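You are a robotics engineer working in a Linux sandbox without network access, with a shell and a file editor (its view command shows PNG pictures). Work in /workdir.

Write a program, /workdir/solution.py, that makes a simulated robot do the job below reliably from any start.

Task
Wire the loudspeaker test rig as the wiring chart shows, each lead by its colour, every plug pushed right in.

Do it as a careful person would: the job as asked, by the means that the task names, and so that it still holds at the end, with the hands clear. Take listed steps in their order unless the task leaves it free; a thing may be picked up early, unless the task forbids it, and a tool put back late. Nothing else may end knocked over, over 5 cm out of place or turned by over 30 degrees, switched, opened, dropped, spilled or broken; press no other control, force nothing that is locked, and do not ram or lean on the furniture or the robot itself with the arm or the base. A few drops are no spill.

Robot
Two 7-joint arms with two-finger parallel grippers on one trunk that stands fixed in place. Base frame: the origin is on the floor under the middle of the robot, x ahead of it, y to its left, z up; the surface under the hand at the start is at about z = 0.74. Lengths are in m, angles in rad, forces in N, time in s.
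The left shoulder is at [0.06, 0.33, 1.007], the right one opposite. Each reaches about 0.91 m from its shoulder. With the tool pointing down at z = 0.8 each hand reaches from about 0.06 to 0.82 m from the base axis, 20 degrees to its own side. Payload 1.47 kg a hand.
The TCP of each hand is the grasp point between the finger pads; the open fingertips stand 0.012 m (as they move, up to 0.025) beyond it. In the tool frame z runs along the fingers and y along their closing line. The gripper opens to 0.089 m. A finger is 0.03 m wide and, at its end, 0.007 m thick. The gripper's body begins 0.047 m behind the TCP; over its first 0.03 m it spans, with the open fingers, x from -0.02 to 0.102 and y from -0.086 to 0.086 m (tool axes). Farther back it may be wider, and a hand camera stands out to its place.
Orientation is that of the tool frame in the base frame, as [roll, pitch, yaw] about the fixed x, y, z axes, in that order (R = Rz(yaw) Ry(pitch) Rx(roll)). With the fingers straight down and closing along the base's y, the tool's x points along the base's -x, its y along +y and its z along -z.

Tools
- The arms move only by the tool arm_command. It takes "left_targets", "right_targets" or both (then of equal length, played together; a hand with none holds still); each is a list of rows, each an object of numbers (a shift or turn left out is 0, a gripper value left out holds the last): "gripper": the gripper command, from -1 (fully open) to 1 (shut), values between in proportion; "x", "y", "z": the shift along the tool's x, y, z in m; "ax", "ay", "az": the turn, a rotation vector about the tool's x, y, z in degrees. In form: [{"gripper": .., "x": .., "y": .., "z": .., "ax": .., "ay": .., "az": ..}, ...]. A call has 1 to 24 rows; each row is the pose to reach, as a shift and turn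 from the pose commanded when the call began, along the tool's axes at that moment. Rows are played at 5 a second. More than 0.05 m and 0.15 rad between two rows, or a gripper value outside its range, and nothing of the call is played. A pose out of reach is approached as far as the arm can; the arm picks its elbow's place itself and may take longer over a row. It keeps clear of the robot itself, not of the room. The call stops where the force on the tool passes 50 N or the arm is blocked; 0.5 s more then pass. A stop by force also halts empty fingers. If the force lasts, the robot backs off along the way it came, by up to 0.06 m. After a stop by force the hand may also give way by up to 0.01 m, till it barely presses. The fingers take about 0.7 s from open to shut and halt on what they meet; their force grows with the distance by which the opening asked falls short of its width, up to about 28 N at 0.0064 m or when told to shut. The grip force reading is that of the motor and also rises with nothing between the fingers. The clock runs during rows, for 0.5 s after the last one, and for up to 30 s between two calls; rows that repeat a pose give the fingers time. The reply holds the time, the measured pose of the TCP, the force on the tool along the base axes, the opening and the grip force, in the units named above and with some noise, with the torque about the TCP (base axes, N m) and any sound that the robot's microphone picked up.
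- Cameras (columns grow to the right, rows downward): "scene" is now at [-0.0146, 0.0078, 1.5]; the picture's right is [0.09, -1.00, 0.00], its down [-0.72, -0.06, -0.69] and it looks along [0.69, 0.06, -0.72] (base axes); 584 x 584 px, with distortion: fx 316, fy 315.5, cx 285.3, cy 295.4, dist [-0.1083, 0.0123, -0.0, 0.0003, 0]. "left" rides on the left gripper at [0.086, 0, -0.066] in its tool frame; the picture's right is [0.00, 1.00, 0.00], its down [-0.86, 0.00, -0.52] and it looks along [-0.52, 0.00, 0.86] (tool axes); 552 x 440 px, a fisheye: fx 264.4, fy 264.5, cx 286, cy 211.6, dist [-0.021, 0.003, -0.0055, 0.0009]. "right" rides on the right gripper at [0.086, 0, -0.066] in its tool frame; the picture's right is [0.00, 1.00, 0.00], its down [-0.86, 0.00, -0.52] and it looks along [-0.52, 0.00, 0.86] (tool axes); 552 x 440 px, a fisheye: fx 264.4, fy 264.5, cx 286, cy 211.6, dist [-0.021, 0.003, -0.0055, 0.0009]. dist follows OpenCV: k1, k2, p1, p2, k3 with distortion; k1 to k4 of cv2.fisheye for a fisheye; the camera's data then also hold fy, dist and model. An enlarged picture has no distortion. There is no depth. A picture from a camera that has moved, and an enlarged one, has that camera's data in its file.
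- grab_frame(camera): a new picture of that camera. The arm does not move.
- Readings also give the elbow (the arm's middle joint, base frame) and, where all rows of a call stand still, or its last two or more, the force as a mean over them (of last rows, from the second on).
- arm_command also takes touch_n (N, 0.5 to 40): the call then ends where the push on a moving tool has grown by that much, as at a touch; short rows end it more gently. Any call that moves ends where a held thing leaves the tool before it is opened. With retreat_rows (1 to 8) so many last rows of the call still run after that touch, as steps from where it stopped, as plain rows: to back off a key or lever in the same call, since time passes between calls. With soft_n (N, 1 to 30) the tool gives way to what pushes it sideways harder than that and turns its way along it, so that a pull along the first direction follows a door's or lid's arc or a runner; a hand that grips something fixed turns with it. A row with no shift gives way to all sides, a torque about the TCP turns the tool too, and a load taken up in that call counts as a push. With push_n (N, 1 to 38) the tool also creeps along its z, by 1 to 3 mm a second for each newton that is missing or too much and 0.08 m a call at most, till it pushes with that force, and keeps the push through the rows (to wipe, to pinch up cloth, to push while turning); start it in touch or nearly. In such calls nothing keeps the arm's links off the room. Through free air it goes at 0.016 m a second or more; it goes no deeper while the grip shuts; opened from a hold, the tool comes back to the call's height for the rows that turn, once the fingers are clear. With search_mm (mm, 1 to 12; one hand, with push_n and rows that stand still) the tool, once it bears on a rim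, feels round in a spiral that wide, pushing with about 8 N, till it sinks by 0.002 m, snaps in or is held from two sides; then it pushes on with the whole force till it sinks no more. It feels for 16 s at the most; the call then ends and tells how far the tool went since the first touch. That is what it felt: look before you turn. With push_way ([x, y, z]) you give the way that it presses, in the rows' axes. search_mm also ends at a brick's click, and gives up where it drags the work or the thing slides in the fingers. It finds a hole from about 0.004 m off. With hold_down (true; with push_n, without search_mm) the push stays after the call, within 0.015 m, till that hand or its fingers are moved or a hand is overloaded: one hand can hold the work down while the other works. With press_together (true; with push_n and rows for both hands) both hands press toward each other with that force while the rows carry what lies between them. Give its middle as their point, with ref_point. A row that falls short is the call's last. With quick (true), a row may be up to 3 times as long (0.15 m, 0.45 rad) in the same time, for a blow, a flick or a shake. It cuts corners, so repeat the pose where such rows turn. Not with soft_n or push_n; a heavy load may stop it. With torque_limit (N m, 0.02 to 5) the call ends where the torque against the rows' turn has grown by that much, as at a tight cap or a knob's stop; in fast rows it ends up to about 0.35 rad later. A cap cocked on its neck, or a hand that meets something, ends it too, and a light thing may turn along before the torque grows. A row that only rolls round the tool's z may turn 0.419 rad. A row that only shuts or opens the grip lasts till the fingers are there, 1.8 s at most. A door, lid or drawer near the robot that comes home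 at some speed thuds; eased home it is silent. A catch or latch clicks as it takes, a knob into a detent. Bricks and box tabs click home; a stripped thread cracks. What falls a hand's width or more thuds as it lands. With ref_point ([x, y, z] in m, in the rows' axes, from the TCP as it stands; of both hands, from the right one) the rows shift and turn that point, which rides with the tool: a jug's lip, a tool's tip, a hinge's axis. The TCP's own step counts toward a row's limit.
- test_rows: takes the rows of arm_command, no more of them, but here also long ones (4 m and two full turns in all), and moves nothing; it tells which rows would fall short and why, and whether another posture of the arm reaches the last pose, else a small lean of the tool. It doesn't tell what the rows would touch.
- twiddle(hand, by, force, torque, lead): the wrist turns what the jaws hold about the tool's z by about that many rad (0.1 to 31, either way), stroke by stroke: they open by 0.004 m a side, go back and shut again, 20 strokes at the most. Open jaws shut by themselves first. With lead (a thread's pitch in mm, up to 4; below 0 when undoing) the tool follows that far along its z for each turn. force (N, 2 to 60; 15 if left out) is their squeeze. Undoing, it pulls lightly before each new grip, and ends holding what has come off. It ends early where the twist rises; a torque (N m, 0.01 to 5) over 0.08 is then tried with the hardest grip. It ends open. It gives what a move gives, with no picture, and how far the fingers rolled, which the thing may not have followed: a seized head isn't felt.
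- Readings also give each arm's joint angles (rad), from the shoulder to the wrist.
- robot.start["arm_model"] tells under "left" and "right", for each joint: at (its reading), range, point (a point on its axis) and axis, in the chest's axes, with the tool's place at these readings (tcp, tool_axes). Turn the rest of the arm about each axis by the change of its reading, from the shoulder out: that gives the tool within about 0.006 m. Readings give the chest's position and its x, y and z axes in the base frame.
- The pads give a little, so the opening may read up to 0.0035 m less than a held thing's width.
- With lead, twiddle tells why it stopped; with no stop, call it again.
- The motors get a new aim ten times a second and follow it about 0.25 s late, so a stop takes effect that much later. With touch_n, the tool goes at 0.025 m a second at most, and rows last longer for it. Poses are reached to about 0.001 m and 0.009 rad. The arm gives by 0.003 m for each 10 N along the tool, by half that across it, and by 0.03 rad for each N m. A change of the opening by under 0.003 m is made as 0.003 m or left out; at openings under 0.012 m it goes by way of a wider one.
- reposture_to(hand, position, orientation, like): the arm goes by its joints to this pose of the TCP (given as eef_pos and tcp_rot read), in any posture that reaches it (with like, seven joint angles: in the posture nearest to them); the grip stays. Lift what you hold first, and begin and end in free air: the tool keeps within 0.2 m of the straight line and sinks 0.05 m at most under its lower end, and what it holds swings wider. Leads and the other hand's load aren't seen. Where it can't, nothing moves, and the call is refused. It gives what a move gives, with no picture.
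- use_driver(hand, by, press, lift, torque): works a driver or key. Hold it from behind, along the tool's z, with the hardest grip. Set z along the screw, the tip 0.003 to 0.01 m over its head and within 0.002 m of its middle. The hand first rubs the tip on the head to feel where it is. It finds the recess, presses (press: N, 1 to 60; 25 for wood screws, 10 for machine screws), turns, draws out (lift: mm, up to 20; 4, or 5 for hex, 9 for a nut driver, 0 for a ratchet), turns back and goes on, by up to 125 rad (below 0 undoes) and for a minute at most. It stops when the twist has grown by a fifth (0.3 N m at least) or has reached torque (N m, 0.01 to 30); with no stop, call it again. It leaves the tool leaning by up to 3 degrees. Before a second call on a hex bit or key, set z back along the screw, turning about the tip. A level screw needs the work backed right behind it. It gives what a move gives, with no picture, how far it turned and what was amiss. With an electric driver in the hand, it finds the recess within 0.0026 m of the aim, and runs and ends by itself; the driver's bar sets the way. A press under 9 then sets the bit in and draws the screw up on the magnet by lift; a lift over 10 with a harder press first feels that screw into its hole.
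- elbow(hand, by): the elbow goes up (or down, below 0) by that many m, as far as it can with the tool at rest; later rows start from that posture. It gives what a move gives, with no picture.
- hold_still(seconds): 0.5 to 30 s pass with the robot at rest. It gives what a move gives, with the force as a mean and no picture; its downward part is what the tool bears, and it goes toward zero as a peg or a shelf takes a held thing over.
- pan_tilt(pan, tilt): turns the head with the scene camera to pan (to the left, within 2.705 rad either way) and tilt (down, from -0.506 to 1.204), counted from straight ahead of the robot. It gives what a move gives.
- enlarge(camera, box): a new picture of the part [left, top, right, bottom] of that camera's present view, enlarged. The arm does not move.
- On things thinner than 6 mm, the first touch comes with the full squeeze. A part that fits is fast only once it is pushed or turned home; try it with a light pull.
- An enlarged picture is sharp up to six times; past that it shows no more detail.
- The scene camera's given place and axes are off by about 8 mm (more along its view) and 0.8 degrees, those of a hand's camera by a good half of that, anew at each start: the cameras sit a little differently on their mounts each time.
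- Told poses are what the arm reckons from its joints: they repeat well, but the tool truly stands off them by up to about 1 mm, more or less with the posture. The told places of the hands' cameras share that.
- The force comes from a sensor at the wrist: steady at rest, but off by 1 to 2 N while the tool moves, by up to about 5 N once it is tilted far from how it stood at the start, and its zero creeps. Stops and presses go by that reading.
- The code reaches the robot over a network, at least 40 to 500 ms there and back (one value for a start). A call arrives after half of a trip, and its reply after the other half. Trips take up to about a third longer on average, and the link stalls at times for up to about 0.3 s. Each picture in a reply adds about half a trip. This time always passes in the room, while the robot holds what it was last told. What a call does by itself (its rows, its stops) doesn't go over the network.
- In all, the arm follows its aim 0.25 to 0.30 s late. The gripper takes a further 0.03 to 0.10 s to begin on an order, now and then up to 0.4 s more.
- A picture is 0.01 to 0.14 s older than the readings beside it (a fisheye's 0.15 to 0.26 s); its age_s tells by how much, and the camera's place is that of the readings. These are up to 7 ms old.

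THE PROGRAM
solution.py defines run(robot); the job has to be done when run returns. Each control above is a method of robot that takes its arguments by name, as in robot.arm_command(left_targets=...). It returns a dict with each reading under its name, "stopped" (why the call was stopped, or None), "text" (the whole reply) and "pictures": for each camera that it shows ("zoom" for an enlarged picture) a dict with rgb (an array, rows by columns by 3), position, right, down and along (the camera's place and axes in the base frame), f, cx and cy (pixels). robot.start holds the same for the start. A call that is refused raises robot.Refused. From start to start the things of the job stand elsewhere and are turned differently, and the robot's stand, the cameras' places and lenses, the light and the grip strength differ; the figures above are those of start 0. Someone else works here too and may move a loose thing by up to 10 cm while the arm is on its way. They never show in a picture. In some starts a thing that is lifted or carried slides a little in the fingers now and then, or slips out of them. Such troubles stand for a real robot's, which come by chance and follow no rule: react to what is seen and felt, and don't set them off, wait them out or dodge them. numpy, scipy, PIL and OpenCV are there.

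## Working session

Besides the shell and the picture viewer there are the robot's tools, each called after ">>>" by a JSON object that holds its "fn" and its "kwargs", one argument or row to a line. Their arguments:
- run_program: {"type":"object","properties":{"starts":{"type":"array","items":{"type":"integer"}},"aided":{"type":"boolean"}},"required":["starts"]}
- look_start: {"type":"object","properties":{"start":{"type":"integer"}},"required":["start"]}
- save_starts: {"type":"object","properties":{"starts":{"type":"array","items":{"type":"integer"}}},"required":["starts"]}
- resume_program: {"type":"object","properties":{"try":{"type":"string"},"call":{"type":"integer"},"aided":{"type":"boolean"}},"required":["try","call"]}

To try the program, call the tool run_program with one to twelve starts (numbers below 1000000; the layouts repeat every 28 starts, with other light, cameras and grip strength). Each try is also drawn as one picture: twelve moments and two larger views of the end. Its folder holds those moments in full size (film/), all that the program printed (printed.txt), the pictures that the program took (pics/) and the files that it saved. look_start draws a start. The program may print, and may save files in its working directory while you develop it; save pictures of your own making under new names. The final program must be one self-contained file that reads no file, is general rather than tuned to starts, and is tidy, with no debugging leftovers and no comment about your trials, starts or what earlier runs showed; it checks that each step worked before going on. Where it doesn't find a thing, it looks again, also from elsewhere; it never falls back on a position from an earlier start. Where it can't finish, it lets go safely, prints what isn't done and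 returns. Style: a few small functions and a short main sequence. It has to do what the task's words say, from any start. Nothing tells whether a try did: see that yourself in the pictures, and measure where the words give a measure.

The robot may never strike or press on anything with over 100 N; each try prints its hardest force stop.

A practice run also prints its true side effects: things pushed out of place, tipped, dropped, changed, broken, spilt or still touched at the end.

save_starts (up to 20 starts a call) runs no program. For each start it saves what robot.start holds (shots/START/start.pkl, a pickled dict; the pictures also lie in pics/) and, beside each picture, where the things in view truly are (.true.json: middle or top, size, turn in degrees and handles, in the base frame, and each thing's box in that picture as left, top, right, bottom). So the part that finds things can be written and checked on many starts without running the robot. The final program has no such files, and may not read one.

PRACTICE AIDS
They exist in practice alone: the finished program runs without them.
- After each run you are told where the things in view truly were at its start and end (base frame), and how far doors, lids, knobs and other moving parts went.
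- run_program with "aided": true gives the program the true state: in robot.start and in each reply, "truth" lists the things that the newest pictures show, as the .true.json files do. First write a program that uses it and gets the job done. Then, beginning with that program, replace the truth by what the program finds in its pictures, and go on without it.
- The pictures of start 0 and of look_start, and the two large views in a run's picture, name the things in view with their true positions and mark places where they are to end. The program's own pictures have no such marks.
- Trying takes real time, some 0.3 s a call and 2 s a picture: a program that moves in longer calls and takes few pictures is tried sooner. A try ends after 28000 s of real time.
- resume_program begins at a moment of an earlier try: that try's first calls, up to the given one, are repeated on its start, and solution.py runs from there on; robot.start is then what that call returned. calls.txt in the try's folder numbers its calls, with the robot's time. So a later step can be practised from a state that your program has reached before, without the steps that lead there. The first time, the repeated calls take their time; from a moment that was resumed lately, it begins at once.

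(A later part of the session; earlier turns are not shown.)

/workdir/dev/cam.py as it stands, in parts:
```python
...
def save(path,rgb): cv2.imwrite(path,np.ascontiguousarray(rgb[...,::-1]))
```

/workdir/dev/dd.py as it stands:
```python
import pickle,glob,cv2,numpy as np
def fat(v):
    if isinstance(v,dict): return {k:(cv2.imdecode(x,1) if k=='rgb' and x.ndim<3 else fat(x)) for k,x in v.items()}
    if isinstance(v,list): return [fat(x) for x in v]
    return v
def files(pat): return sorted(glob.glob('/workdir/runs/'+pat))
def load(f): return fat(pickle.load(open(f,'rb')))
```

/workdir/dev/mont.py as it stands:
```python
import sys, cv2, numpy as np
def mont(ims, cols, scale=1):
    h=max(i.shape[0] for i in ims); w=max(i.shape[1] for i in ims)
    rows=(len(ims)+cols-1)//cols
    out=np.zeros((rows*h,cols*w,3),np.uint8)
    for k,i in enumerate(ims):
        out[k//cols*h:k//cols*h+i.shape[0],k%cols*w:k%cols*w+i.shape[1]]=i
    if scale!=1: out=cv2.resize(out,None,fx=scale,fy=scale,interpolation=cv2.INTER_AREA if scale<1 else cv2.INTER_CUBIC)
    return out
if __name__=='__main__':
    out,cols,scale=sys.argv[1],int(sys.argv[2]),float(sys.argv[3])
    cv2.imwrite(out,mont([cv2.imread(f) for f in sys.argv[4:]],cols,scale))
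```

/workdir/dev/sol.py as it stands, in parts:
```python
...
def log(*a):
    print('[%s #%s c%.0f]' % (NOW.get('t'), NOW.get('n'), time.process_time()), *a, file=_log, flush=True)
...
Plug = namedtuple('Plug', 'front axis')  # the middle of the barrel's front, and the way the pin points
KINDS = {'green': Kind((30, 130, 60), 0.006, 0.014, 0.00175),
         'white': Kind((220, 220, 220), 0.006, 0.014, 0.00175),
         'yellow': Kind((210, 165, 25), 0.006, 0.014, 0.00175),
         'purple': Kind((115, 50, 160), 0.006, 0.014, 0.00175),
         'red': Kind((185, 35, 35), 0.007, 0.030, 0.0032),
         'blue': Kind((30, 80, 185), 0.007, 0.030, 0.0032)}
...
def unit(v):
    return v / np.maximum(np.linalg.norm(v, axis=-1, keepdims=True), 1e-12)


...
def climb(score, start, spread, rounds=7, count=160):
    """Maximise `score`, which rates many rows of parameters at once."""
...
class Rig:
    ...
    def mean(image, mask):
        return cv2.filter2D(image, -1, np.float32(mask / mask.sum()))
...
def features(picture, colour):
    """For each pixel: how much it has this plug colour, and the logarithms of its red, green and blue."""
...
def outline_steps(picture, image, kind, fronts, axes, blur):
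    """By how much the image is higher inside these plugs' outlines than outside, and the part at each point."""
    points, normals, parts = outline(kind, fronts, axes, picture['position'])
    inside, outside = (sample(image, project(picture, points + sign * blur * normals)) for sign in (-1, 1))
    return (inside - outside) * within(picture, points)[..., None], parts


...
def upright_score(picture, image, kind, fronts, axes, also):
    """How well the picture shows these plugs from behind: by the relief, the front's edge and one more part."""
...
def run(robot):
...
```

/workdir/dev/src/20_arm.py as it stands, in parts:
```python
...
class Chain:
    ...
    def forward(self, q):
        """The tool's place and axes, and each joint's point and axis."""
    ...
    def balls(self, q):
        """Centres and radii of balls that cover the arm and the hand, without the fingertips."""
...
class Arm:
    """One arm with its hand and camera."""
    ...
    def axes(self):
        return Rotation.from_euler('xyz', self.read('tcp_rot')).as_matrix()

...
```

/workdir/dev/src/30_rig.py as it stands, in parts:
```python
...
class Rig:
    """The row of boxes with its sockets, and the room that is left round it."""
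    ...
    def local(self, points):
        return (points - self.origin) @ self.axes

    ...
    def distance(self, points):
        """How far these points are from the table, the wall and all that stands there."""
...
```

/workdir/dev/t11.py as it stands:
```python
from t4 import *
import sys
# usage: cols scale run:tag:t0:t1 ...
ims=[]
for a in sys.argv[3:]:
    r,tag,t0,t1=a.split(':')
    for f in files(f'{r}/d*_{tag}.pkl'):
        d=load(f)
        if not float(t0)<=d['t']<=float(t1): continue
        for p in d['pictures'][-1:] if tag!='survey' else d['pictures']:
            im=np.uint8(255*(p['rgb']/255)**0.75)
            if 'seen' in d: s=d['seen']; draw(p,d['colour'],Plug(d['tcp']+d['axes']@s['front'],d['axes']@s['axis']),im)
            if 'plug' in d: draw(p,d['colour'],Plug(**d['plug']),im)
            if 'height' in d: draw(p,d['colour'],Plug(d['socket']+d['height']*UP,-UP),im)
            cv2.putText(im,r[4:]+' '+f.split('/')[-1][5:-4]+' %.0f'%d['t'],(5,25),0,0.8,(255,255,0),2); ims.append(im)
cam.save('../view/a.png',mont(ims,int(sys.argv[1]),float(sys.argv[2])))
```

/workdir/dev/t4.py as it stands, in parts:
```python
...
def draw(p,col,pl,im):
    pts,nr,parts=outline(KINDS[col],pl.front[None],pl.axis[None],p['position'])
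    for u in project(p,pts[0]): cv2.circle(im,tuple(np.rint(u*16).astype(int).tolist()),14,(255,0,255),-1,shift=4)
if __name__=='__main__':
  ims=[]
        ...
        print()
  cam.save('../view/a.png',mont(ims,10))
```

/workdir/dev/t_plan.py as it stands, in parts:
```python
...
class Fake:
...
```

```bash
cd /workdir/dev; for s in 8 12 20 23 13; do python3 sum.py "018_start$s" | cut -c1-300 | sed 's/TROUBLE no plug was found within reach/NOPLUG/g'; done
```

```text
== 018_start8

#27 green [383 115] s5 tow [-80 0 0]>[-26 92] L0.66 h3 d-1 H-15 | a0.79 l12.9 r0.96 e2.7/13.8T SHF-1.4/35. S-0.8/0.53 T0.0
#71 green [-55 98] s1 L0.72 h168 d-1 H-30 | a0.79 l12.9 r0.95 e2.9/10.0F SHT-1.4/32.8 S-1.0/0.42 T0.0
#113 yellow [-39 226] s3 tow [0 80 80]>[314 207] L0.74 h179 d-1 H-15 | a0.78 l13.1 r0.93 e1.4/13.5T SHF-1.4/33.2 S-0.8/0.74 T0.0
#155 yellow [308 218] s9 L0.74 h74 d1 H15 DOWN3.4 DOWN3.7 DOWN3.3 #173 NOTE something lies in the way of the fingers 0.0187 #177 TROUBLE something lies in the way of the fingers
#183 yellow [308 223] s9 L0.78 h81 d-1 H15 | a0.77 l13.5 r0.92 e3.0/10.1F SHT-1.6/32.4 S0.0/0.61 T0.0
#229 purple [365 253] s6 tow [40 40 0]>[90 211] L0.64 h-1 d-1 H15 | a0.8 l12.8 r0.94 e2.6/8.5F SHT-1.4/32.9 S-1.4/0.6 T
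#272 purple [86 220] s4 L0.66 h111 d7 H-15 DOWN3.1 | a0.78 l11.6 r0.94 e1.9/9.1F SHT-1.2/35.4 S-0.8/0.53 T
#318 blue [67 151] s7 tow [33 22 0]>[450 215] L0.64 h-150 d-4 H0 DOWN1.8 | a0.85 l12.0 r0.9 e6.5/20.1F SHT-1.4/32.3 S0.0/0.64 T0.0
#370 white [23 147] s0 tow [-40 80 0]>[245 125] L0.72 h179 d2 H-15 | a0.74 l12.5 r0.97 e2.5/14.2T SHF-1.4/35.5 S-0.6/0.6 T0.0
#412 white [264 134] s2 L0.69 h26 d1 H-15 | a0.72 l13.0 r0.89 e2.4/13.9T SHF-1.5/39.8 S-1.0/0.73 T0.0
#455 red [449 175] s11 tow [0 40 0]>[235 128] L0.67 h3 d1 H30 | a0.78 l12.2 r0.89 e3.9/31.0T SHF-1.6/33.1 S-0.4/0.53 T0.0
#509 red [193 129] s8 L0.7 h148 d8 H0 | a0.85 l11.9 r0.79 e3.0/19.0F SHT-1.1/32.4 S-0.4/0.62 T0.0
#558 blue [437 231] s10 L0.67 h91 d0 H15 | a0.74 l11.9 r0.87 e2.9/19.5F SHT-1.5/34.7 S-0.8/0.48 T0.0 #607 END [0, 1, 2, 3, 4, 5, 6, 7, 8, 9, 10, 11]
== 018_start12

#29 white [25 121] s0 tow [0 140 140]>[238 138] L0.7 h-177 d2 H-30 | a0.74 l12.3 r0.95 e3.8/9.1F SHT-1.6/35. S-0.2/0.59 T0.0
#70 white [228 140] s2 L0.72 h23 d8 H-15 | a0.71 l12.3 r0.91 e0.6/8.2F SHT-1.4/32.3 S-1.4/0.71 T0.0
#111 green [105 113] s1 tow [-40 140 140]>[276 130] L0.69 h-180 d0 H-15 | a0.72 l12.6 r0.97 e4.5/13.4T SHF-1.4/34.8 S0.0/0.67 T0.0
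#152 green [287 143] s5 L0.61 h41 d7 H-15 | a0.78 l12.6 r0.97 e0.6/7.5F SHT-1.2/36. S-2.4/0.74 T0.0
#194 red [97 165] s8 tow [40 0 0]>[502 180] L0.72 h-178 d-1 H15 | a0.84 l11.4 r0.87 e1.0/17.2F SHT-1.5/35.2 S0.2/0.66 T0.0
#244 yellow [21 207] s3>[345 174] L0.75 h-180 d-1 H-15 | a0.73 l12.4 r0.94 e2.7/12.5F SHT-1.6/38.6 S-1.0/0.62 T0.0
#287 yellow [337 169] s9 L0.68 h34 d-1 H15 | a0.77 l12.8 r0.83 e2.4/8.7F SHT-1.4/32.2 S-1.8/0.61 T0.0
#333 blue [-21 255] s7>[381 241] L0.71 h178 d-1 H0 | a0.83 l10.9 r0.9 e1.9/27.4T SHF-1.4/37.3 S-0.4/0.69 T0.0
#384 blue [366 224] s10 L0.62 h110 d-1 H15 | a0.78 l11.9 r0.91 e4.1/19.5F SHT-1.5/33.6 S0.6/0.75 T0.0
#436 purple [141 252] s4>[356 199] L0.67 h-171 d-1 H-15 | a0.7 l13.0 r0.89 e0.2/13.2T SHF-1.3/35.4 S-1.2/0.71 T
#479 purple [375 203] s6 L0.66 h61 d0 H0 | a0.78 l13.5 r0.94 e2.8/14.3T SHF-1.4/35.6 S-1.0/0.65 T #523 NOPLUG #526 NOPLUG #529 NOPLUG #532 NOPLUG #535 TROUBLE no plug was f
== 018_start20
 #15 {'the left forearm leant on something, up to 14 N': ''} #17 {'the left forearm leant on something, up to 13 N': ''}
#27 white [13 123] s0 tow [-40 80 80]>[245 124] L0.69 h-178 d3 H-30 | a0.73 l12.4 r0.97 e6.2/12.3F SHT-1.3/35.3 S4.2/0.46 T4.0
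#67 white [225 114] s2 L0.66 h7 d1 H-15 | a0.72 l12.8 r0.93 e3.1/13.7T SHF-0.9/32.3 S-0.2/0.64 T0.0
#106 red [45 175] s8>[447 173] L0.69 h180 d0 H0 | a0.85 l11.8 r0.63 e3.1/19.4F SHT-1.0/37. S-0.2/0.77 T0.0
#154 red [451 177] s11 L0.66 h50 d-1 H15 | a0.77 l11.3 r0.75 e2.7/20.4F SHT-1.4/33.4 S-0.4/0.76 T0.0
#205 yellow [21 207] s3>[345 174] L0.74 h180 d-1 H-15 | a0.77 l12.8 r0.93 e2.5/8.5F SHT-0.8/38.5 S0.2/0.53 T0.0
#246 yellow [337 169] s9 L0.65 h32 d-2 H15 | a0.72 l12.8 r0.9 e2.7/9.2F SHT-1.2/34.4 S0.0/0.63 T0.0
#291 blue [45 237] s7>[432 228] L0.68 h180 d0 H0 | a0.84 l12.0 r0.72 e4.1/20.3F SHT-1.1/36.9 S0.4/0.7 T0.0
#338 blue [406 213] s10 L0.7 h104 d0 H15 | a0.75 l12.0 r0.75 e4.8/19.3F SHT-1.0/33.1 S-0.6/0.55 T0.0
#387 purple [35 271] s4>[340 214] L0.64 h-180 d0 H-15 | a0.78 l12.3 r0.89 e2.5/13.4T SHF-0.8/32.3 S0.0/0.69 T
#427 purple [340 223] s6 L0.67 h78 d0 H0 | a0.78 l12.0 r0.96 e1.3/9.9F SHT-1.1/32.8 S-0.8/0.74 T
#468 green [513 136] s1 tow [-39 132 200]>[251 143] L0.65 h8 d-1 H-15 | a0.79 l13.0 r0.96 e3.1/12.1F SHT-1.4/33. S-1.4/0.56 T0.0
#507 green [227 147] s5 L0.57 h40 d5 H0 | a0.67 l16.8 r0.95 e3.6/12.3F SHT-1.9/32.1 S-0.2/0.74 T0.0 #546 END [0, 1, 2, 3, 4, 5, 6, 7, 8, 9, 10, 11]
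== 018_start23

#28 green [33 120] s1 tow [-78 156 80]>[277 124] L0.68 h173 d1 H-30 | a0.76 l12.3 r0.96 e3.5/13.2F SHT-1.2/37. S-0.6/0.56 T0.0
#69 green [241 96] s5 L0.64 h4 d3 H-15 DOWN1.3 | a0.74 l14.3 r0.97 e6.3/14.4T SHF-1.0/34.5 S-0.4/0.71 T0.0
#111 red [507 193] s11>[236 130] L0.6 h4 d0 H30 | a0.78 l11.8 r0.87 e7.7/19.4F SHT-1.5/33.5 S-0.6/0.74 T0.0
#163 red [216 142] s8 L0.71 h152 d8 H0 | a0.82 l11.8 r0.69 e2.9/18.5F SHT-1.2/33.5 S-0.8/0.69 T0.0
#210 yellow [21 207] s3>[345 174] L0.73 h-180 d0 H-15 | a0.74 l10.8 r0.9 e4.6/12.2F SHT-1.0/36.4 S-0.6/0.74 T0.0
#250 yellow [339 171] s9 L0.68 h31 d-1 H15 | a0.77 l12.2 r0.91 e4.2/10.1F SHT-1.4/35.8 S-0.4/0.62 T0.0
#296 blue [45 237] s7>[432 228] L0.69 h-180 d-1 H0 | a0.82 l11.7 r0.69 e6.6/20.9F SHT-1.1/34.3 S-0.2/0.67 T0.0
#344 blue [406 211] s10 L0.71 h104 d0 H15 | a0.77 l12.7 r0.87 e2.9/21.3F SHT-1.1/32.3 S-0.4/0.56 T0.0
#393 white [527 114] s2 tow [-39 132 200]>[251 142] L0.7 h7 d1 H-15 | a0.71 l12.3 r0.86 e2.5/10.4F SHT-1.2/34.6 S-1.0/0.68 T0.0
#433 white [217 135] s0 L0.66 h125 d19 H-15 | a0.73 l12.1 r0.94 e1.5/9.5F SHT-1.1/34.2 S-0.8/0.72 T0.0
#471 purple [21 267] s4>[338 215] L0.65 h-180 d0 H-15 DOWN4.8 | a0.76 l11.9 r0.92 e3.3/9.9F SHT-1.0/33.3 S-0.8/0.52 T
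#515 purple [330 219] s6 L0.64 h79 d-1 H0 | a0.77 l14.3 r0.96 e2.0/13.0F SHF-1.0/33.9 S-0.4/0.56 T #552 END [0, 1, 2, 3, 4, 5, 6, 7, 8, 9, 10, 11]
== 018_start13

#28 green [445 97] s5 tow [-40 0 0]>[40 118] L0.64 h-3 d0 H0 | a0.77 l12.3 r0.93 e3.2/11.5F SHT-1.7/33.6 S-1.4/0.71 T0.0
#72 green [-15 157] s1 L0.62 h143 d0 H-30 DOWN7.5 DOWN7.2 DOWN5.5 #90 NOTE something lies in the way of the fingers 0.0189 #94 TROUBLE something lies in the way of the fingers
#100 green [-17 159] s1 L0.63 h142 d0 H-30 | a0.77 l12.6 r0.81 e4.7/11.5F SHT-1.2/35.3 S-1.0/0.57 T0.0
#142 white [25 158] s0 tow [-39 48 80]>[244 126] L0.62 h167 d2 H-15 DOWN3.0 | a0.73 l11.9 r0.87 e4.4/9.5F SHT-1.6/37.7 S-1.4/0.63 T0.0
#187 white [253 137] s2 L0.69 h39 d13 H-15 | a0.71 l12.6 r0.51 e3.2/13.8T SHF-1.5/33.1 S-0.6/0.49 T0.0
#227 red [457 177] s11>[235 126] L0.66 h0 d0 H15 | a0.79 l12.2 r0.84 e5.8/20.6F SHT-2.4/33.9 S-0.8/0.51 T0.0
#279 red [201 137] s8 L0.66 h150 d8 H0 | a0.84 l11.8 r0.54 e4.5/19.5F SHT-2.0/35.2 S-1.6/0.48 T0.0
#328 yellow [21 207] s3>[345 174] L0.73 h-180 d0 H-15 | a0.71 l12.1 r0.47 e4.5/11.2F SHT-1.3/36.5 S-0.6/0.59 T0.0
#369 yellow [337 171] s9 L0.65 h33 d-1 H15 | a0.75 l12.1 r0.78 e5.7/11.6F SHT-2.0/32.2 S-1.0/0.74 T0.0
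#415 blue [127 228] s7>[433 229] L0.68 h-173 d0 H0 | a0.82 l11.5 r0.52 e6.1/21.7F SHT-1.6/32.6 S-0.4/0.68 T0.0
#464 blue [420 281] s10 L0.67 h83 d10 H15 DOWN2.9 DOWN2.8 DOWN1.7 #482 NOTE something lies in the way of the fingers 0.0212 #486 TROUBLE something lies in the way of the fingers
```

```bash
cd /workdir/dev; grep -B16 -A6 'T*truth \[4.0' ../runs/018_start20/log.txt | cut -c1-190; grep -B3 -A3 'forearm' ../runs/018_start20/log.txt | cut -c1-230;  tail -22 ../runs/018_start11/log.txt | cut -c1-260; python3 t11.py 4 0.7 018_start20:aim:0:110 018_start20:seat:0:115 018_start11:seat:0:110 018_start3:seat:150:230 018_start9:aim:330:400 018_start9:seat:340:410 018_start9:locate:330:400
```

```text
[99.0 #45 c26]    sight 2 [-0.4  0.8 -0.1] [ 0.1 -0.2  0.3]
[100.2 #46 c26]    sight 4 [0.2 0.5 0.7] [ 0.   0.8 -0.5]
[101.5 #47 c26]    sight 6 [0.4 0.7 0.3] [-0.4  3.   2.4]
[102.6 #48 c26]    press 3.4 [-0.8  1.2  3.4] False
[103.7 #49 c26]    press 1.9 [ 0.2 -0.3  7.3] False
[104.8 #50 c26]    press -0.3 [ 0.8  0.4 11.1] False
[104.8 #50 c26]   enter touch 6.2 depth 12.3 False [ 0.8  0.4 11.1]
[108.6 #53 c26]    move left 3 off [-1.   0.  -0.8] q [ 0.09  0.36 -0.12  2.44  1.01  1.56 -2.88] elbow [0.21 0.32 1.26] unforeseen 0.01 near 0.2
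[110.1 #54 c26]    relief 3 0.0077 [ 0.4 -0.5  0.1]
[111.3 #55 c26]    press 9.3 [-0.9  1.4  9.9] False
[112.4 #56 c26]    press 7.4 [-0.6  0.7 19.7] True
[113.5 #57 c26]    press 6.9 [-0.6  1.8 28.3] True
[114.7 #58 c26]    press 5.7 [ 0.6  0.2 35.3] True
[114.7 #58 c26]   shoulder True 0.0077 -1.3 [ 0.6  0.2 35.3]
[118.7 #61 c26]    move left 4 off [-0.  -0.4  0.4] q [ 0.02  0.42 -0.16  2.34  0.91  1.64 -2.87] elbow [0.23 0.34 1.25] unforeseen 0.01 near 0.2
[118.7 #62 c26]   standing white 4.2 0.46
[118.7 #62 c26]   truth [4.0]
[122.7 #63 c26]    move left 14 off [ 0.5 -1.1 -0.2] q [ 0.14  0.2   0.04  1.66 -0.01  1.29 -1.39] elbow [0.17 0.31 1.28] unforeseen 0.0 near 0.1
[122.7 #63 c26]   plan 0.1 0 of 1  {}
[124.2 #67 c27]   found green 0.88 [513. 136.] 11
[124.2 #67 c27]   found green 0.82 [105.  66.] -169
[124.2 #67 c27]   found white 0.93 [225. 114.] 11
[124.2 #67 c28]   found yellow 0.97 [435. 207.] 0
[30.5 #13 c10] adjust [5, 7, 5, 4, 4] [ 0.3 -2.4  1.   1.3  3.7 11.5] [ 0.2959  0.117   0.7866 -0.0001] [0.0422 0.113  0.1567]
[35.3 #14 c10]    move left 11 off [1.2 0.3 0.3] q [-0.62  0.3   0.92  1.65 -0.24  1.31 -1.23] elbow [0.18 0.36 1.28] unforeseen 0.04 near 0.1
[35.3 #14 c10]   plan 0.26 0 of 45  {0: 0.2}
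[38.3 #15 c10]    ! arm_command {'the left forearm leant on something, up to 14 N': ''}
[38.3 #15 c10]    move left 11 off [-0.7 -0.9  0.2] q [-0.95  1.1   1.11  1.84  0.36  0.82 -1.96] elbow [0.26 0.52 1.12] unforeseen 0.04 near 0.3
[38.3 #16 c12] adjust [5, 7, 5, 4, 4, 3] [ 0.3 -2.4  1.   0.9  3.7 11.3] [0.2959 0.117  0.7866 0.0001] [0.0488 0.1144 0.1544]
[43.5 #17 c12]    ! arm_command {'the left forearm leant on something, up to 13 N': ''}
[43.5 #17 c12]    move left 11 off [ 0.4  0.6 -0.1] q [-0.62  0.3   0.92  1.66 -0.24  1.31 -1.23] elbow [0.18 0.36 1.28] unforeseen 0.01 near 0.1
[43.5 #17 c12]   plan 0.1 0 of 45  {}
[46.7 #18 c12]    move left 11 off [-0.2  0.6 -1. ] q [-0.08  0.72  0.59  1.4  -0.41  1.15  0.2 ] elbow [0.29 0.32 1.2 ] unforeseen 0.0 near 0.1
[370.5 #248 c57]   found blue 0.94 [489. 239.] 0
[370.5 #248 c59]   covered [] jobs [(np.float64(15.3), 'r', 445, 11), (np.float64(26.5), 'y', 21, 3), (np.float64(26.6), 'y', 21, 3), (np.float64(26.6), 'y', 21, 3), (np.float64(26.7), 'y', 433, 9), (np.float64(26.8), 'y', 433, 9), (np.float64(26.8), 'y', 433,
[370.5 #248 c60]   plan 18.46 14 of 64 swing {7: 0.3, 11: 0.2, 12: 0.9, 24: 0.3, 25: 0.5}
[378.0 #249 c60]    swing left off [-0.4329  0.1314  0.0175] q [ 1.09  0.43 -1.14  1.61  0.4   1.36 -1.67] dq [-0.04 -0.05  0.07  0.01 -0.05 -0.02  0.03] elbow [0.17 0.23 1.26]
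[378.0 #249 c60]   plan 18.16 14 of 64  {7: 0.3, 11: 0.2, 12: 0.9, 24: 0.3, 25: 0.5}
[378.0 #249 c60] >> red [445. 177.] socket 11 tow [0. 0. 0.] trail 
[380.3 #250 c60]    move left 7 off [0.4 0.8 0.2] q [ 0.65  0.87 -0.84  1.36  0.48  1.03 -2.33] elbow [0.28 0.21 1.17] unforeseen 0.01 near 0.1
[381.9 #252 c60]    move left 3 off [-0.5  0.3  0.1] q [ 0.49  1.1  -0.75  0.96  0.49  1.15 -2.22] elbow [0.32 0.23 1.11] unforeseen 0.02 near 0.1
[381.9 #253 c61]   located 0.65 [446.2671 176.743    5.9433] head 53 dip -1 moved [ 1.489   0.1042 -2.0567]
[381.9 #253 c61]   plan 2.6 13 of 16  {12: 0.4, 24: 0.4, 25: 1.3}
[384.0 #254 c61]    move left 2 off [ 0.6 -0.9 -0.2] q [ 0.51  1.09 -0.74  1.    0.48  1.11 -2.27] elbow [0.32 0.23 1.11] unforeseen 0.01 near 0.1
[384.0 #254 c61]   way heading 45 bend 0.3
[385.3 #255 c61]    move left 3 off [-0.6 -0.  -0.7] q [ 0.5   1.17 -0.73  1.02  0.54  1.03 -2.28] elbow [0.33 0.22 1.09] unforeseen 0.03 near 0.1
[387.4 #256 c61]   down True high -0.3 lowest 0.8 [1.  0.7 0.6]
[388.4 #257 c61]    move left 2 off [-0.2 -0.1  0. ] q [ 0.5   1.18 -0.72  1.02  0.54  1.01 -2.28] elbow [0.33 0.22 1.08] unforeseen 0.01 near 0.1
[389.8 #258 c61]   gripped 0.014 28.0 [0.6 0.3 0. ]
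[392.4 #259 c61]    ! arm_command {'left hand out of reach, approached as far as the arm can': 'row 9 (row 9: the arm is stretched; short by 0.002 m and 0.052 rad)'}
[392.4 #259 c61]    move left 14 off [ -1.3  23.2 -13. ] q [ 0.24  1.3  -0.63  0.39  0.54  1.52 -1.62] elbow [0.35 0.29 1.05] unforeseen 0.49 near 0.4
[392.4 #259 c61] NOTE the left arm did not get there 0.014
[393.6 #260 c61]    move left 2 off [ 0.2 -0.2  0.4] q [ 0.24  1.3  -0.63  0.4   0.54  1.52 -1.62] elbow [0.35 0.29 1.05] unforeseen 0.0 near 0.4
[396.1 #261 c61]    move left 9 off [ 0.5 -0.3  0.5] q [ 0.44  1.1  -0.58  1.03  0.35  1.   -2.21] elbow [0.33 0.24 1.1 ] unforeseen 1.09 near 0.1
[399.9 #263 c61] TROUBLE the left arm did not get there
```

View /workdir/view/a.png

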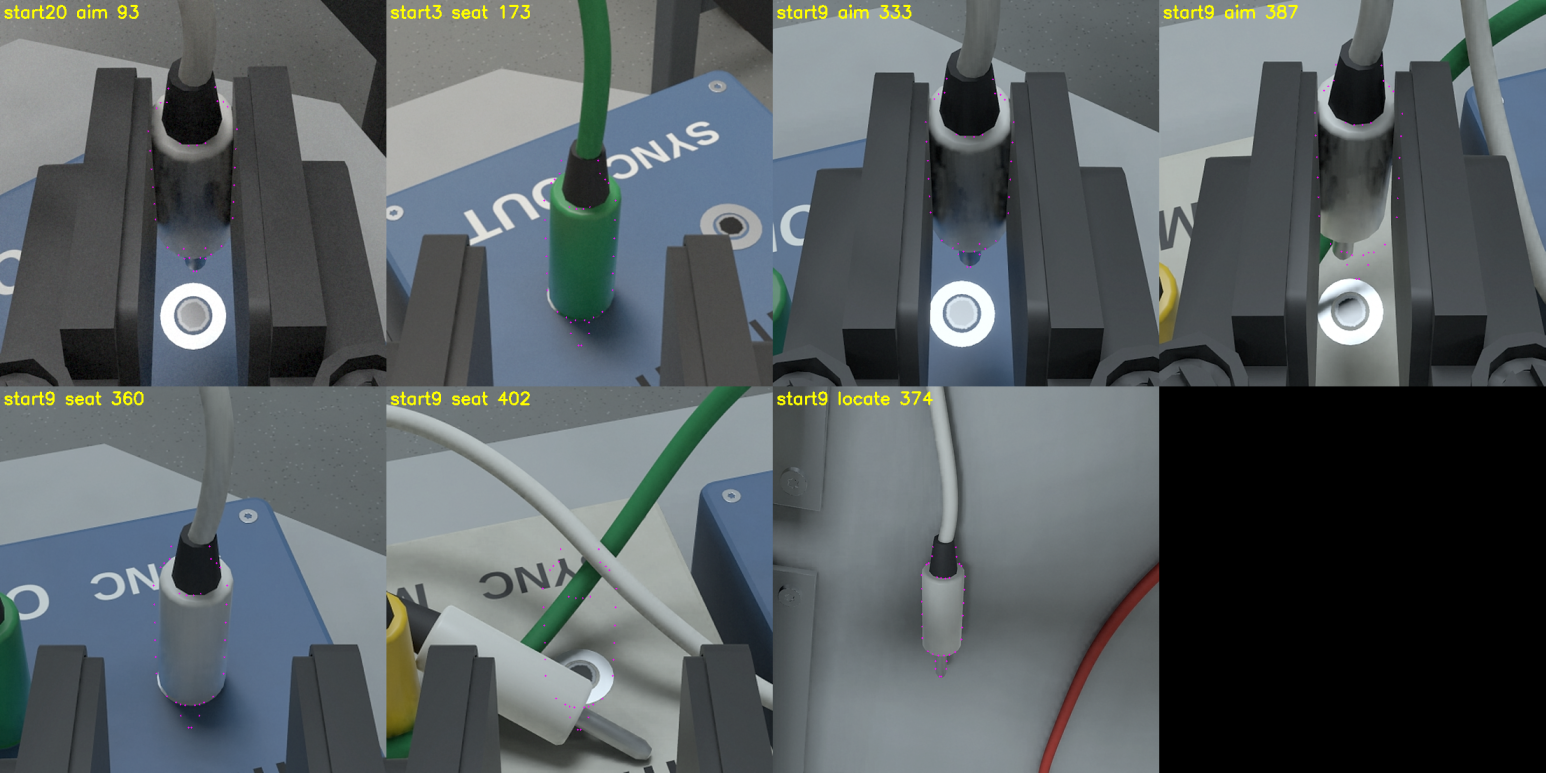

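```bash
cd /workdir/dev; grep -h -A12 'located' ../runs/018_start5/log.txt | grep -E 'down|located' | sed -n 3,8p | cut -c1-150;  grep -h -E 'down|located' ../runs/018_start13/log.txt | tail -4 | cut -c1-150; python3 - <<'E'
from t_plan import *
f=Fake(20); arm=Arm(f,'left'); rig=Rig([0.2959,0.117,0.7866],0.)
q=np.array([[-0.95,1.1,1.11,1.84,0.36,0.82,-1.96]])
tcp,tool,P,A=arm.chain.forward(q); c,r=arm.chain.balls(q)
print('axis4',A[0,3]); 
for k in range(4): print(rig.local(c[0,k]).round(3), (rig.distance(c[0,k])).round(3), r[k])
e,w=P[0,3],P[0,5]; bend=w+A[0,4]*((e-w)@A[0,4]); print('elbow',rig.local(e),'bend',rig.local(bend))
for t in np.linspace(0,1,5): p=bend+(w-bend)*t; print(rig.local(p).round(3),rig.distance(p).round(3))
E
python3 - <<'E'
import re,glob,subprocess
a=[]
for s in (5,8,13,11,9,23):
    for l in open(f'/workdir/runs/018_start{s}/log.txt'):
        if 'located' in l: t=float(l[1:l.index(' ')])
        m=re.search(r'down \w+ high (\S+)',l)
        if m and float(m[1])>2.2 and f'018_start{s}:locate:{t-.5}:{t+.5}' not in a: a.append(f'018_start{s}:locate:{t-.5}:{t+.5}')
subprocess.run(['python3','t11.py','5','0.55']+a,cwd='/workdir/dev')
E
```

```text
[154.6 #72 c34]   located 0.7 [224.37   133.1476   6.4669] head 15 dip 3 moved [ 2.4371 -1.207  -1.5331]
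[161.9 #75 c34]   down True high 2.5 lowest 0.8 [ 0.3 -0.2  0.6]
[168.5 #79 c34]   down True high 2.9 lowest 0.8 [0.1 0.  1.8]
[175.2 #83 c34]   down True high 3.2 lowest 0.8 [ 0.  -0.5  1.5]
[210.4 #100 c42]   located 0.67 [224.9474 133.3779   6.418 ] head 16 dip 4 moved [-3.7831 -0.3579 -1.582 ]
[217.6 #103 c42]   down True high -0.5 lowest 0.8 [ 0.2 -0.5  0.4]
[845.1 #468 c89]   located 0.67 [417.6799 275.1553   7.8618] head 83 dip 10 moved [-2.0384 -5.5805 -0.1382]
[852.5 #471 c90]   down True high 2.9 lowest 7.9 [-0.4  0.   1.1]
[859.0 #475 c90]   down True high 2.8 lowest 7.9 [-0.4  0.1  1.2]
[865.0 #479 c90]   down False high 1.7 lowest 7.9 [-0.2  0.7  3.2]
axis4 [-0.1253  0.5891 -0.7983]
[-0.048  0.445  0.281] 0.067 0.055
[-0.031  0.368  0.384] 0.152 0.055
[0.133 0.361 0.272] 0.106 0.06
[0.249 0.27  0.186] 0.142 0.06
elbow [-0.0394  0.4067  0.3325] bend [0.0168 0.4534 0.3583]
[0.017 0.453 0.358] 0.067
[0.075 0.407 0.315] 0.11
[0.133 0.361 0.272] 0.106
[0.191 0.315 0.229] 0.124
[0.249 0.27  0.186] 0.142
```

View /workdir/view/a.png

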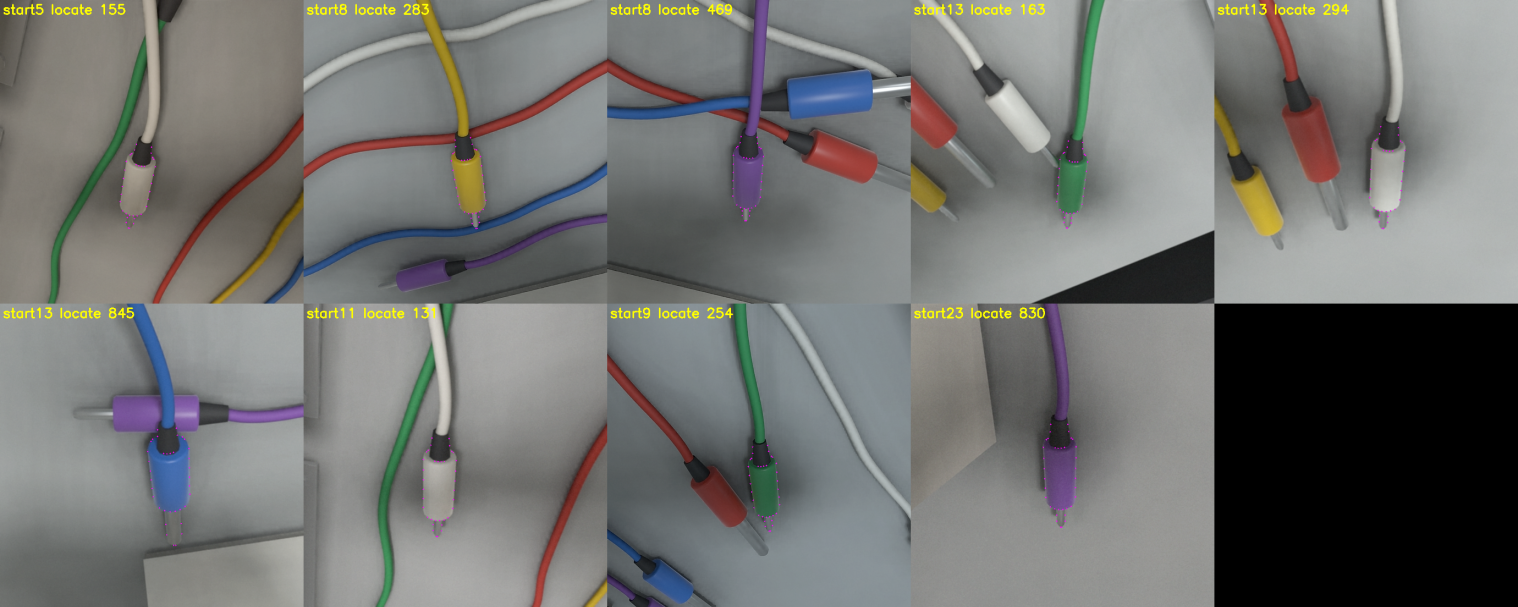

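```bash
cd /workdir/dev; awk '/#243 /,/#262 /' ../runs/018_start9/log.txt | grep -v found | cut -c1-170 | tail -18; cat > t16.py <<'E'
from t4 import *
import sys
def fit2(axes,tcp,picture,colour,guess):
    image = features(picture, colour)
    def plugs(x):
        slide, aside, lean, skew = x[:, :1], x[:, 1:2], x[:, 2] + np.arcsin(guess.axis[2]), x[:,3]
        axis = unit(np.column_stack([-np.cos(lean), skew, np.sin(lean)]))
        back = (guess.front + (slide - 0.02) * guess.axis) * [1, 0, 1] + aside * [0, 1, 0]
        return back + axis * 0.02, axis
    def score(x):
        front, axis = plugs(x)
        seen = upright_score(picture, image, KINDS[colour], tcp + front @ axes.T, axis @ axes.T, 'pin')
        return seen - 0.02 * np.log1p(np.sum(np.square(x / [0.003, 0.001, 0.06,0.03]), 1))
    grid = np.array(list(product(np.arange(-0.01, 0.01, 0.0005), (-0.0008, 0, 0.0008), np.arange(-0.4, 0.4, 0.015),np.arange(-.15,.16,.0375))))
    s=np.concatenate([score(g) for g in np.array_split(grid,4)])
    x, best = max((climb(score, g, [0.0003, 0.0004, 0.008,0.01], 5) for g in grid[np.argsort(-s)[:3]]),key=lambda f:f[1])
    front, axis = plugs(x[None])
    step, parts = outline_steps(picture, image[..., 1:], KINDS[colour], tcp + front @ axes.T, axis @ axes.T, 0.00035)
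    e=np.linalg.norm(step,axis=2); e/=e+.25
    return best, Plug(front[0], axis[0]),x,e[0,parts=='pin'].mean(),e[0,parts=='front'].mean()
if __name__=='__main__':
  ims=[]
  for f in files(sys.argv[1]):
    d=load(f); p=d['pictures'][0]; t=time.time()
    s,pl,x,pin,fr=fit2(d['axes'],d['tcp'],p,d['colour'],Plug(**d['hold']))
    k=KINDS[d['colour']]; dt=(pl.front+k.pin*pl.axis-d['seen']['front']-k.pin*d['seen']['axis'])*1000
    if np.abs(dt).max()>.7 or s<.66 or abs(x[3])>.03 or abs(x[2])>.06:
        print(f.split('/')[-2][4:],round(d['t']),d['colour'],'%.2f pin %.2f front %.2f'%(s,pin,fr),(x[:2]*1000).round(1),np.degrees(x[2:]).round(1),'tip moved',dt.round(1),'%.1fs'%(time.time()-t))
        im=np.uint8(255*(p['rgb']/255)**0.75); draw(p,d['colour'],Plug(d['tcp']+d['axes']@pl.front,d['axes']@pl.axis),im); im=im[20:420,170:380].copy(); cv2.putText(im,f.split('/')[-2][9:]+' %d'%d['t'],(5,25),0,.7,(255,255,0),2); ims.append(im)
  cam.save('../view/a.png',mont(ims[:16],8))
E
python3 t16.py '018*/d*aim.pkl'
```

```text
[374.2 #247 c61]   located 0.62 [224.4028 111.9039   7.8134] head 10 dip 2 moved [-2.3282  0.173  -0.1866]
[374.2 #247 c61]   plan 0.38 4 of 16  {}
[376.7 #248 c61]    move left 2 off [ 0.4 -0.8  0.4] q [ 0.33  0.18 -0.1   2.28 -0.13  0.5  -2.63] elbow [0.16 0.3  1.29] unforeseen 0.01 near 0.1
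[376.7 #248 c61]   way heading -15 bend -0.5
[378.0 #249 c61]    move left 3 off [-0.4  1.1 -0.5] q [ 0.38  0.32 -0.15  2.3  -0.09  0.36 -2.65] elbow [0.19 0.29 1.27] unforeseen 0.05 near 0.1
[379.7 #250 c61]   down False high -0.1 lowest 4.1 [ 0.3 -0.1 -0.3]
[381.1 #251 c61]   gripped 0.0116 28.7 [ 0.2  0.2 -0.2]
[386.0 #252 c61]    move left 21 off [-0.1 -0.8  0. ] q [-0.07  0.52 -0.1   2.1   1.13  1.61 -2.69] elbow [0.25 0.35 1.23] unforeseen 0.01 near 0.1
[387.3 #253 c61]    move left 3 off [-0.3  0.  -0.5] q [-0.03  0.52 -0.06  2.13  1.18  1.55 -2.7 ] elbow [0.25 0.34 1.23] unforeseen 0.01 near 0.1
[387.3 #254 c62]   aim 0.6 [-19.4   0.7  25.3] lean 6.3 moved [-1.4  0.7 -1.3] ring 0.59 [0.1 0.5] 0.0116
[389.0 #255 c62]    move left 3 off [ 0.5 -0.1  0.1] q [-0.08  0.66 -0.04  2.07  1.2   1.64 -2.76] elbow [0.28 0.35 1.21] unforeseen 0.0 near 0.1
[390.1 #256 c62]    sight -4 [-0.5  0.6  0. ] [-0.4 -0.2  0.4]
[391.1 #257 c62]    sight -2 [ 0.  -0.7  0.6] [-0.2  0.   0.2]
[392.2 #258 c62]    sight 0 [0.4 0.4 1.5] [-0.6  0.4  2.9]
[393.3 #259 c62]    press 11.7 [0.6 0.3 9.4] False
[394.3 #260 c62]    ! arm_command {'stopped': 'stopped in row 2 (left hand): the held thing left the tool; the commanded pose is now the ', 'stopped in row 2 (left hand)'
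[394.3 #260 c62] NOTE the left hand was stopped 0.0
[396.4 #262 c62]    move left 3 off [-0.2  0.   0.1] q [-0.03  0.52 -0.05  2.15  1.19  1.54 -2.71] elbow [0.25 0.34 1.24] unforeseen 0.01 near 0.1
start20 769 green 0.70 pin 0.54 front 0.71 [2.1 0.6] [ 3.8 -0.7] tip moved [-0.6 -0.4  0.5] 0.7s
start23 175 green 0.68 pin 0.59 front 0.67 [-1.9 -0.2] [11.1  4.5] tip moved [4.6 3.8 4.9] 0.7s
start23 784 white 0.65 pin 0.65 front 0.49 [-4.7 -0.1] [10.9  5.8] tip moved [6.  4.6 5.6] 0.8s
start5 229 white 0.64 pin 0.54 front 0.57 [-1.3 -0.6] [14.9 -4.4] tip moved [ 7.7 -3.7  6.8] 0.7s
start5 305 green 0.76 pin 0.62 front 0.74 [-0.   0.3] [-0.8  1.3] tip moved [ 0.1  0.9 -0.2] 0.7s
start5 597 yellow 0.75 pin 0.56 front 0.73 [1.5 0. ] [-1.1 -1.6] tip moved [ 0.2 -0.8 -0.2] 0.7s
start9 147 yellow 0.63 pin 0.37 front 0.67 [6.7 0.1] [ 2.8 -0.3] tip moved [-0.4 -0.2  0.3] 0.8s
start9 387 white 0.74 pin 0.58 front 0.67 [-1.3  0.1] [-1.3 -2.8] tip moved [ 2.8 -2.3  1.8] 0.8s
```

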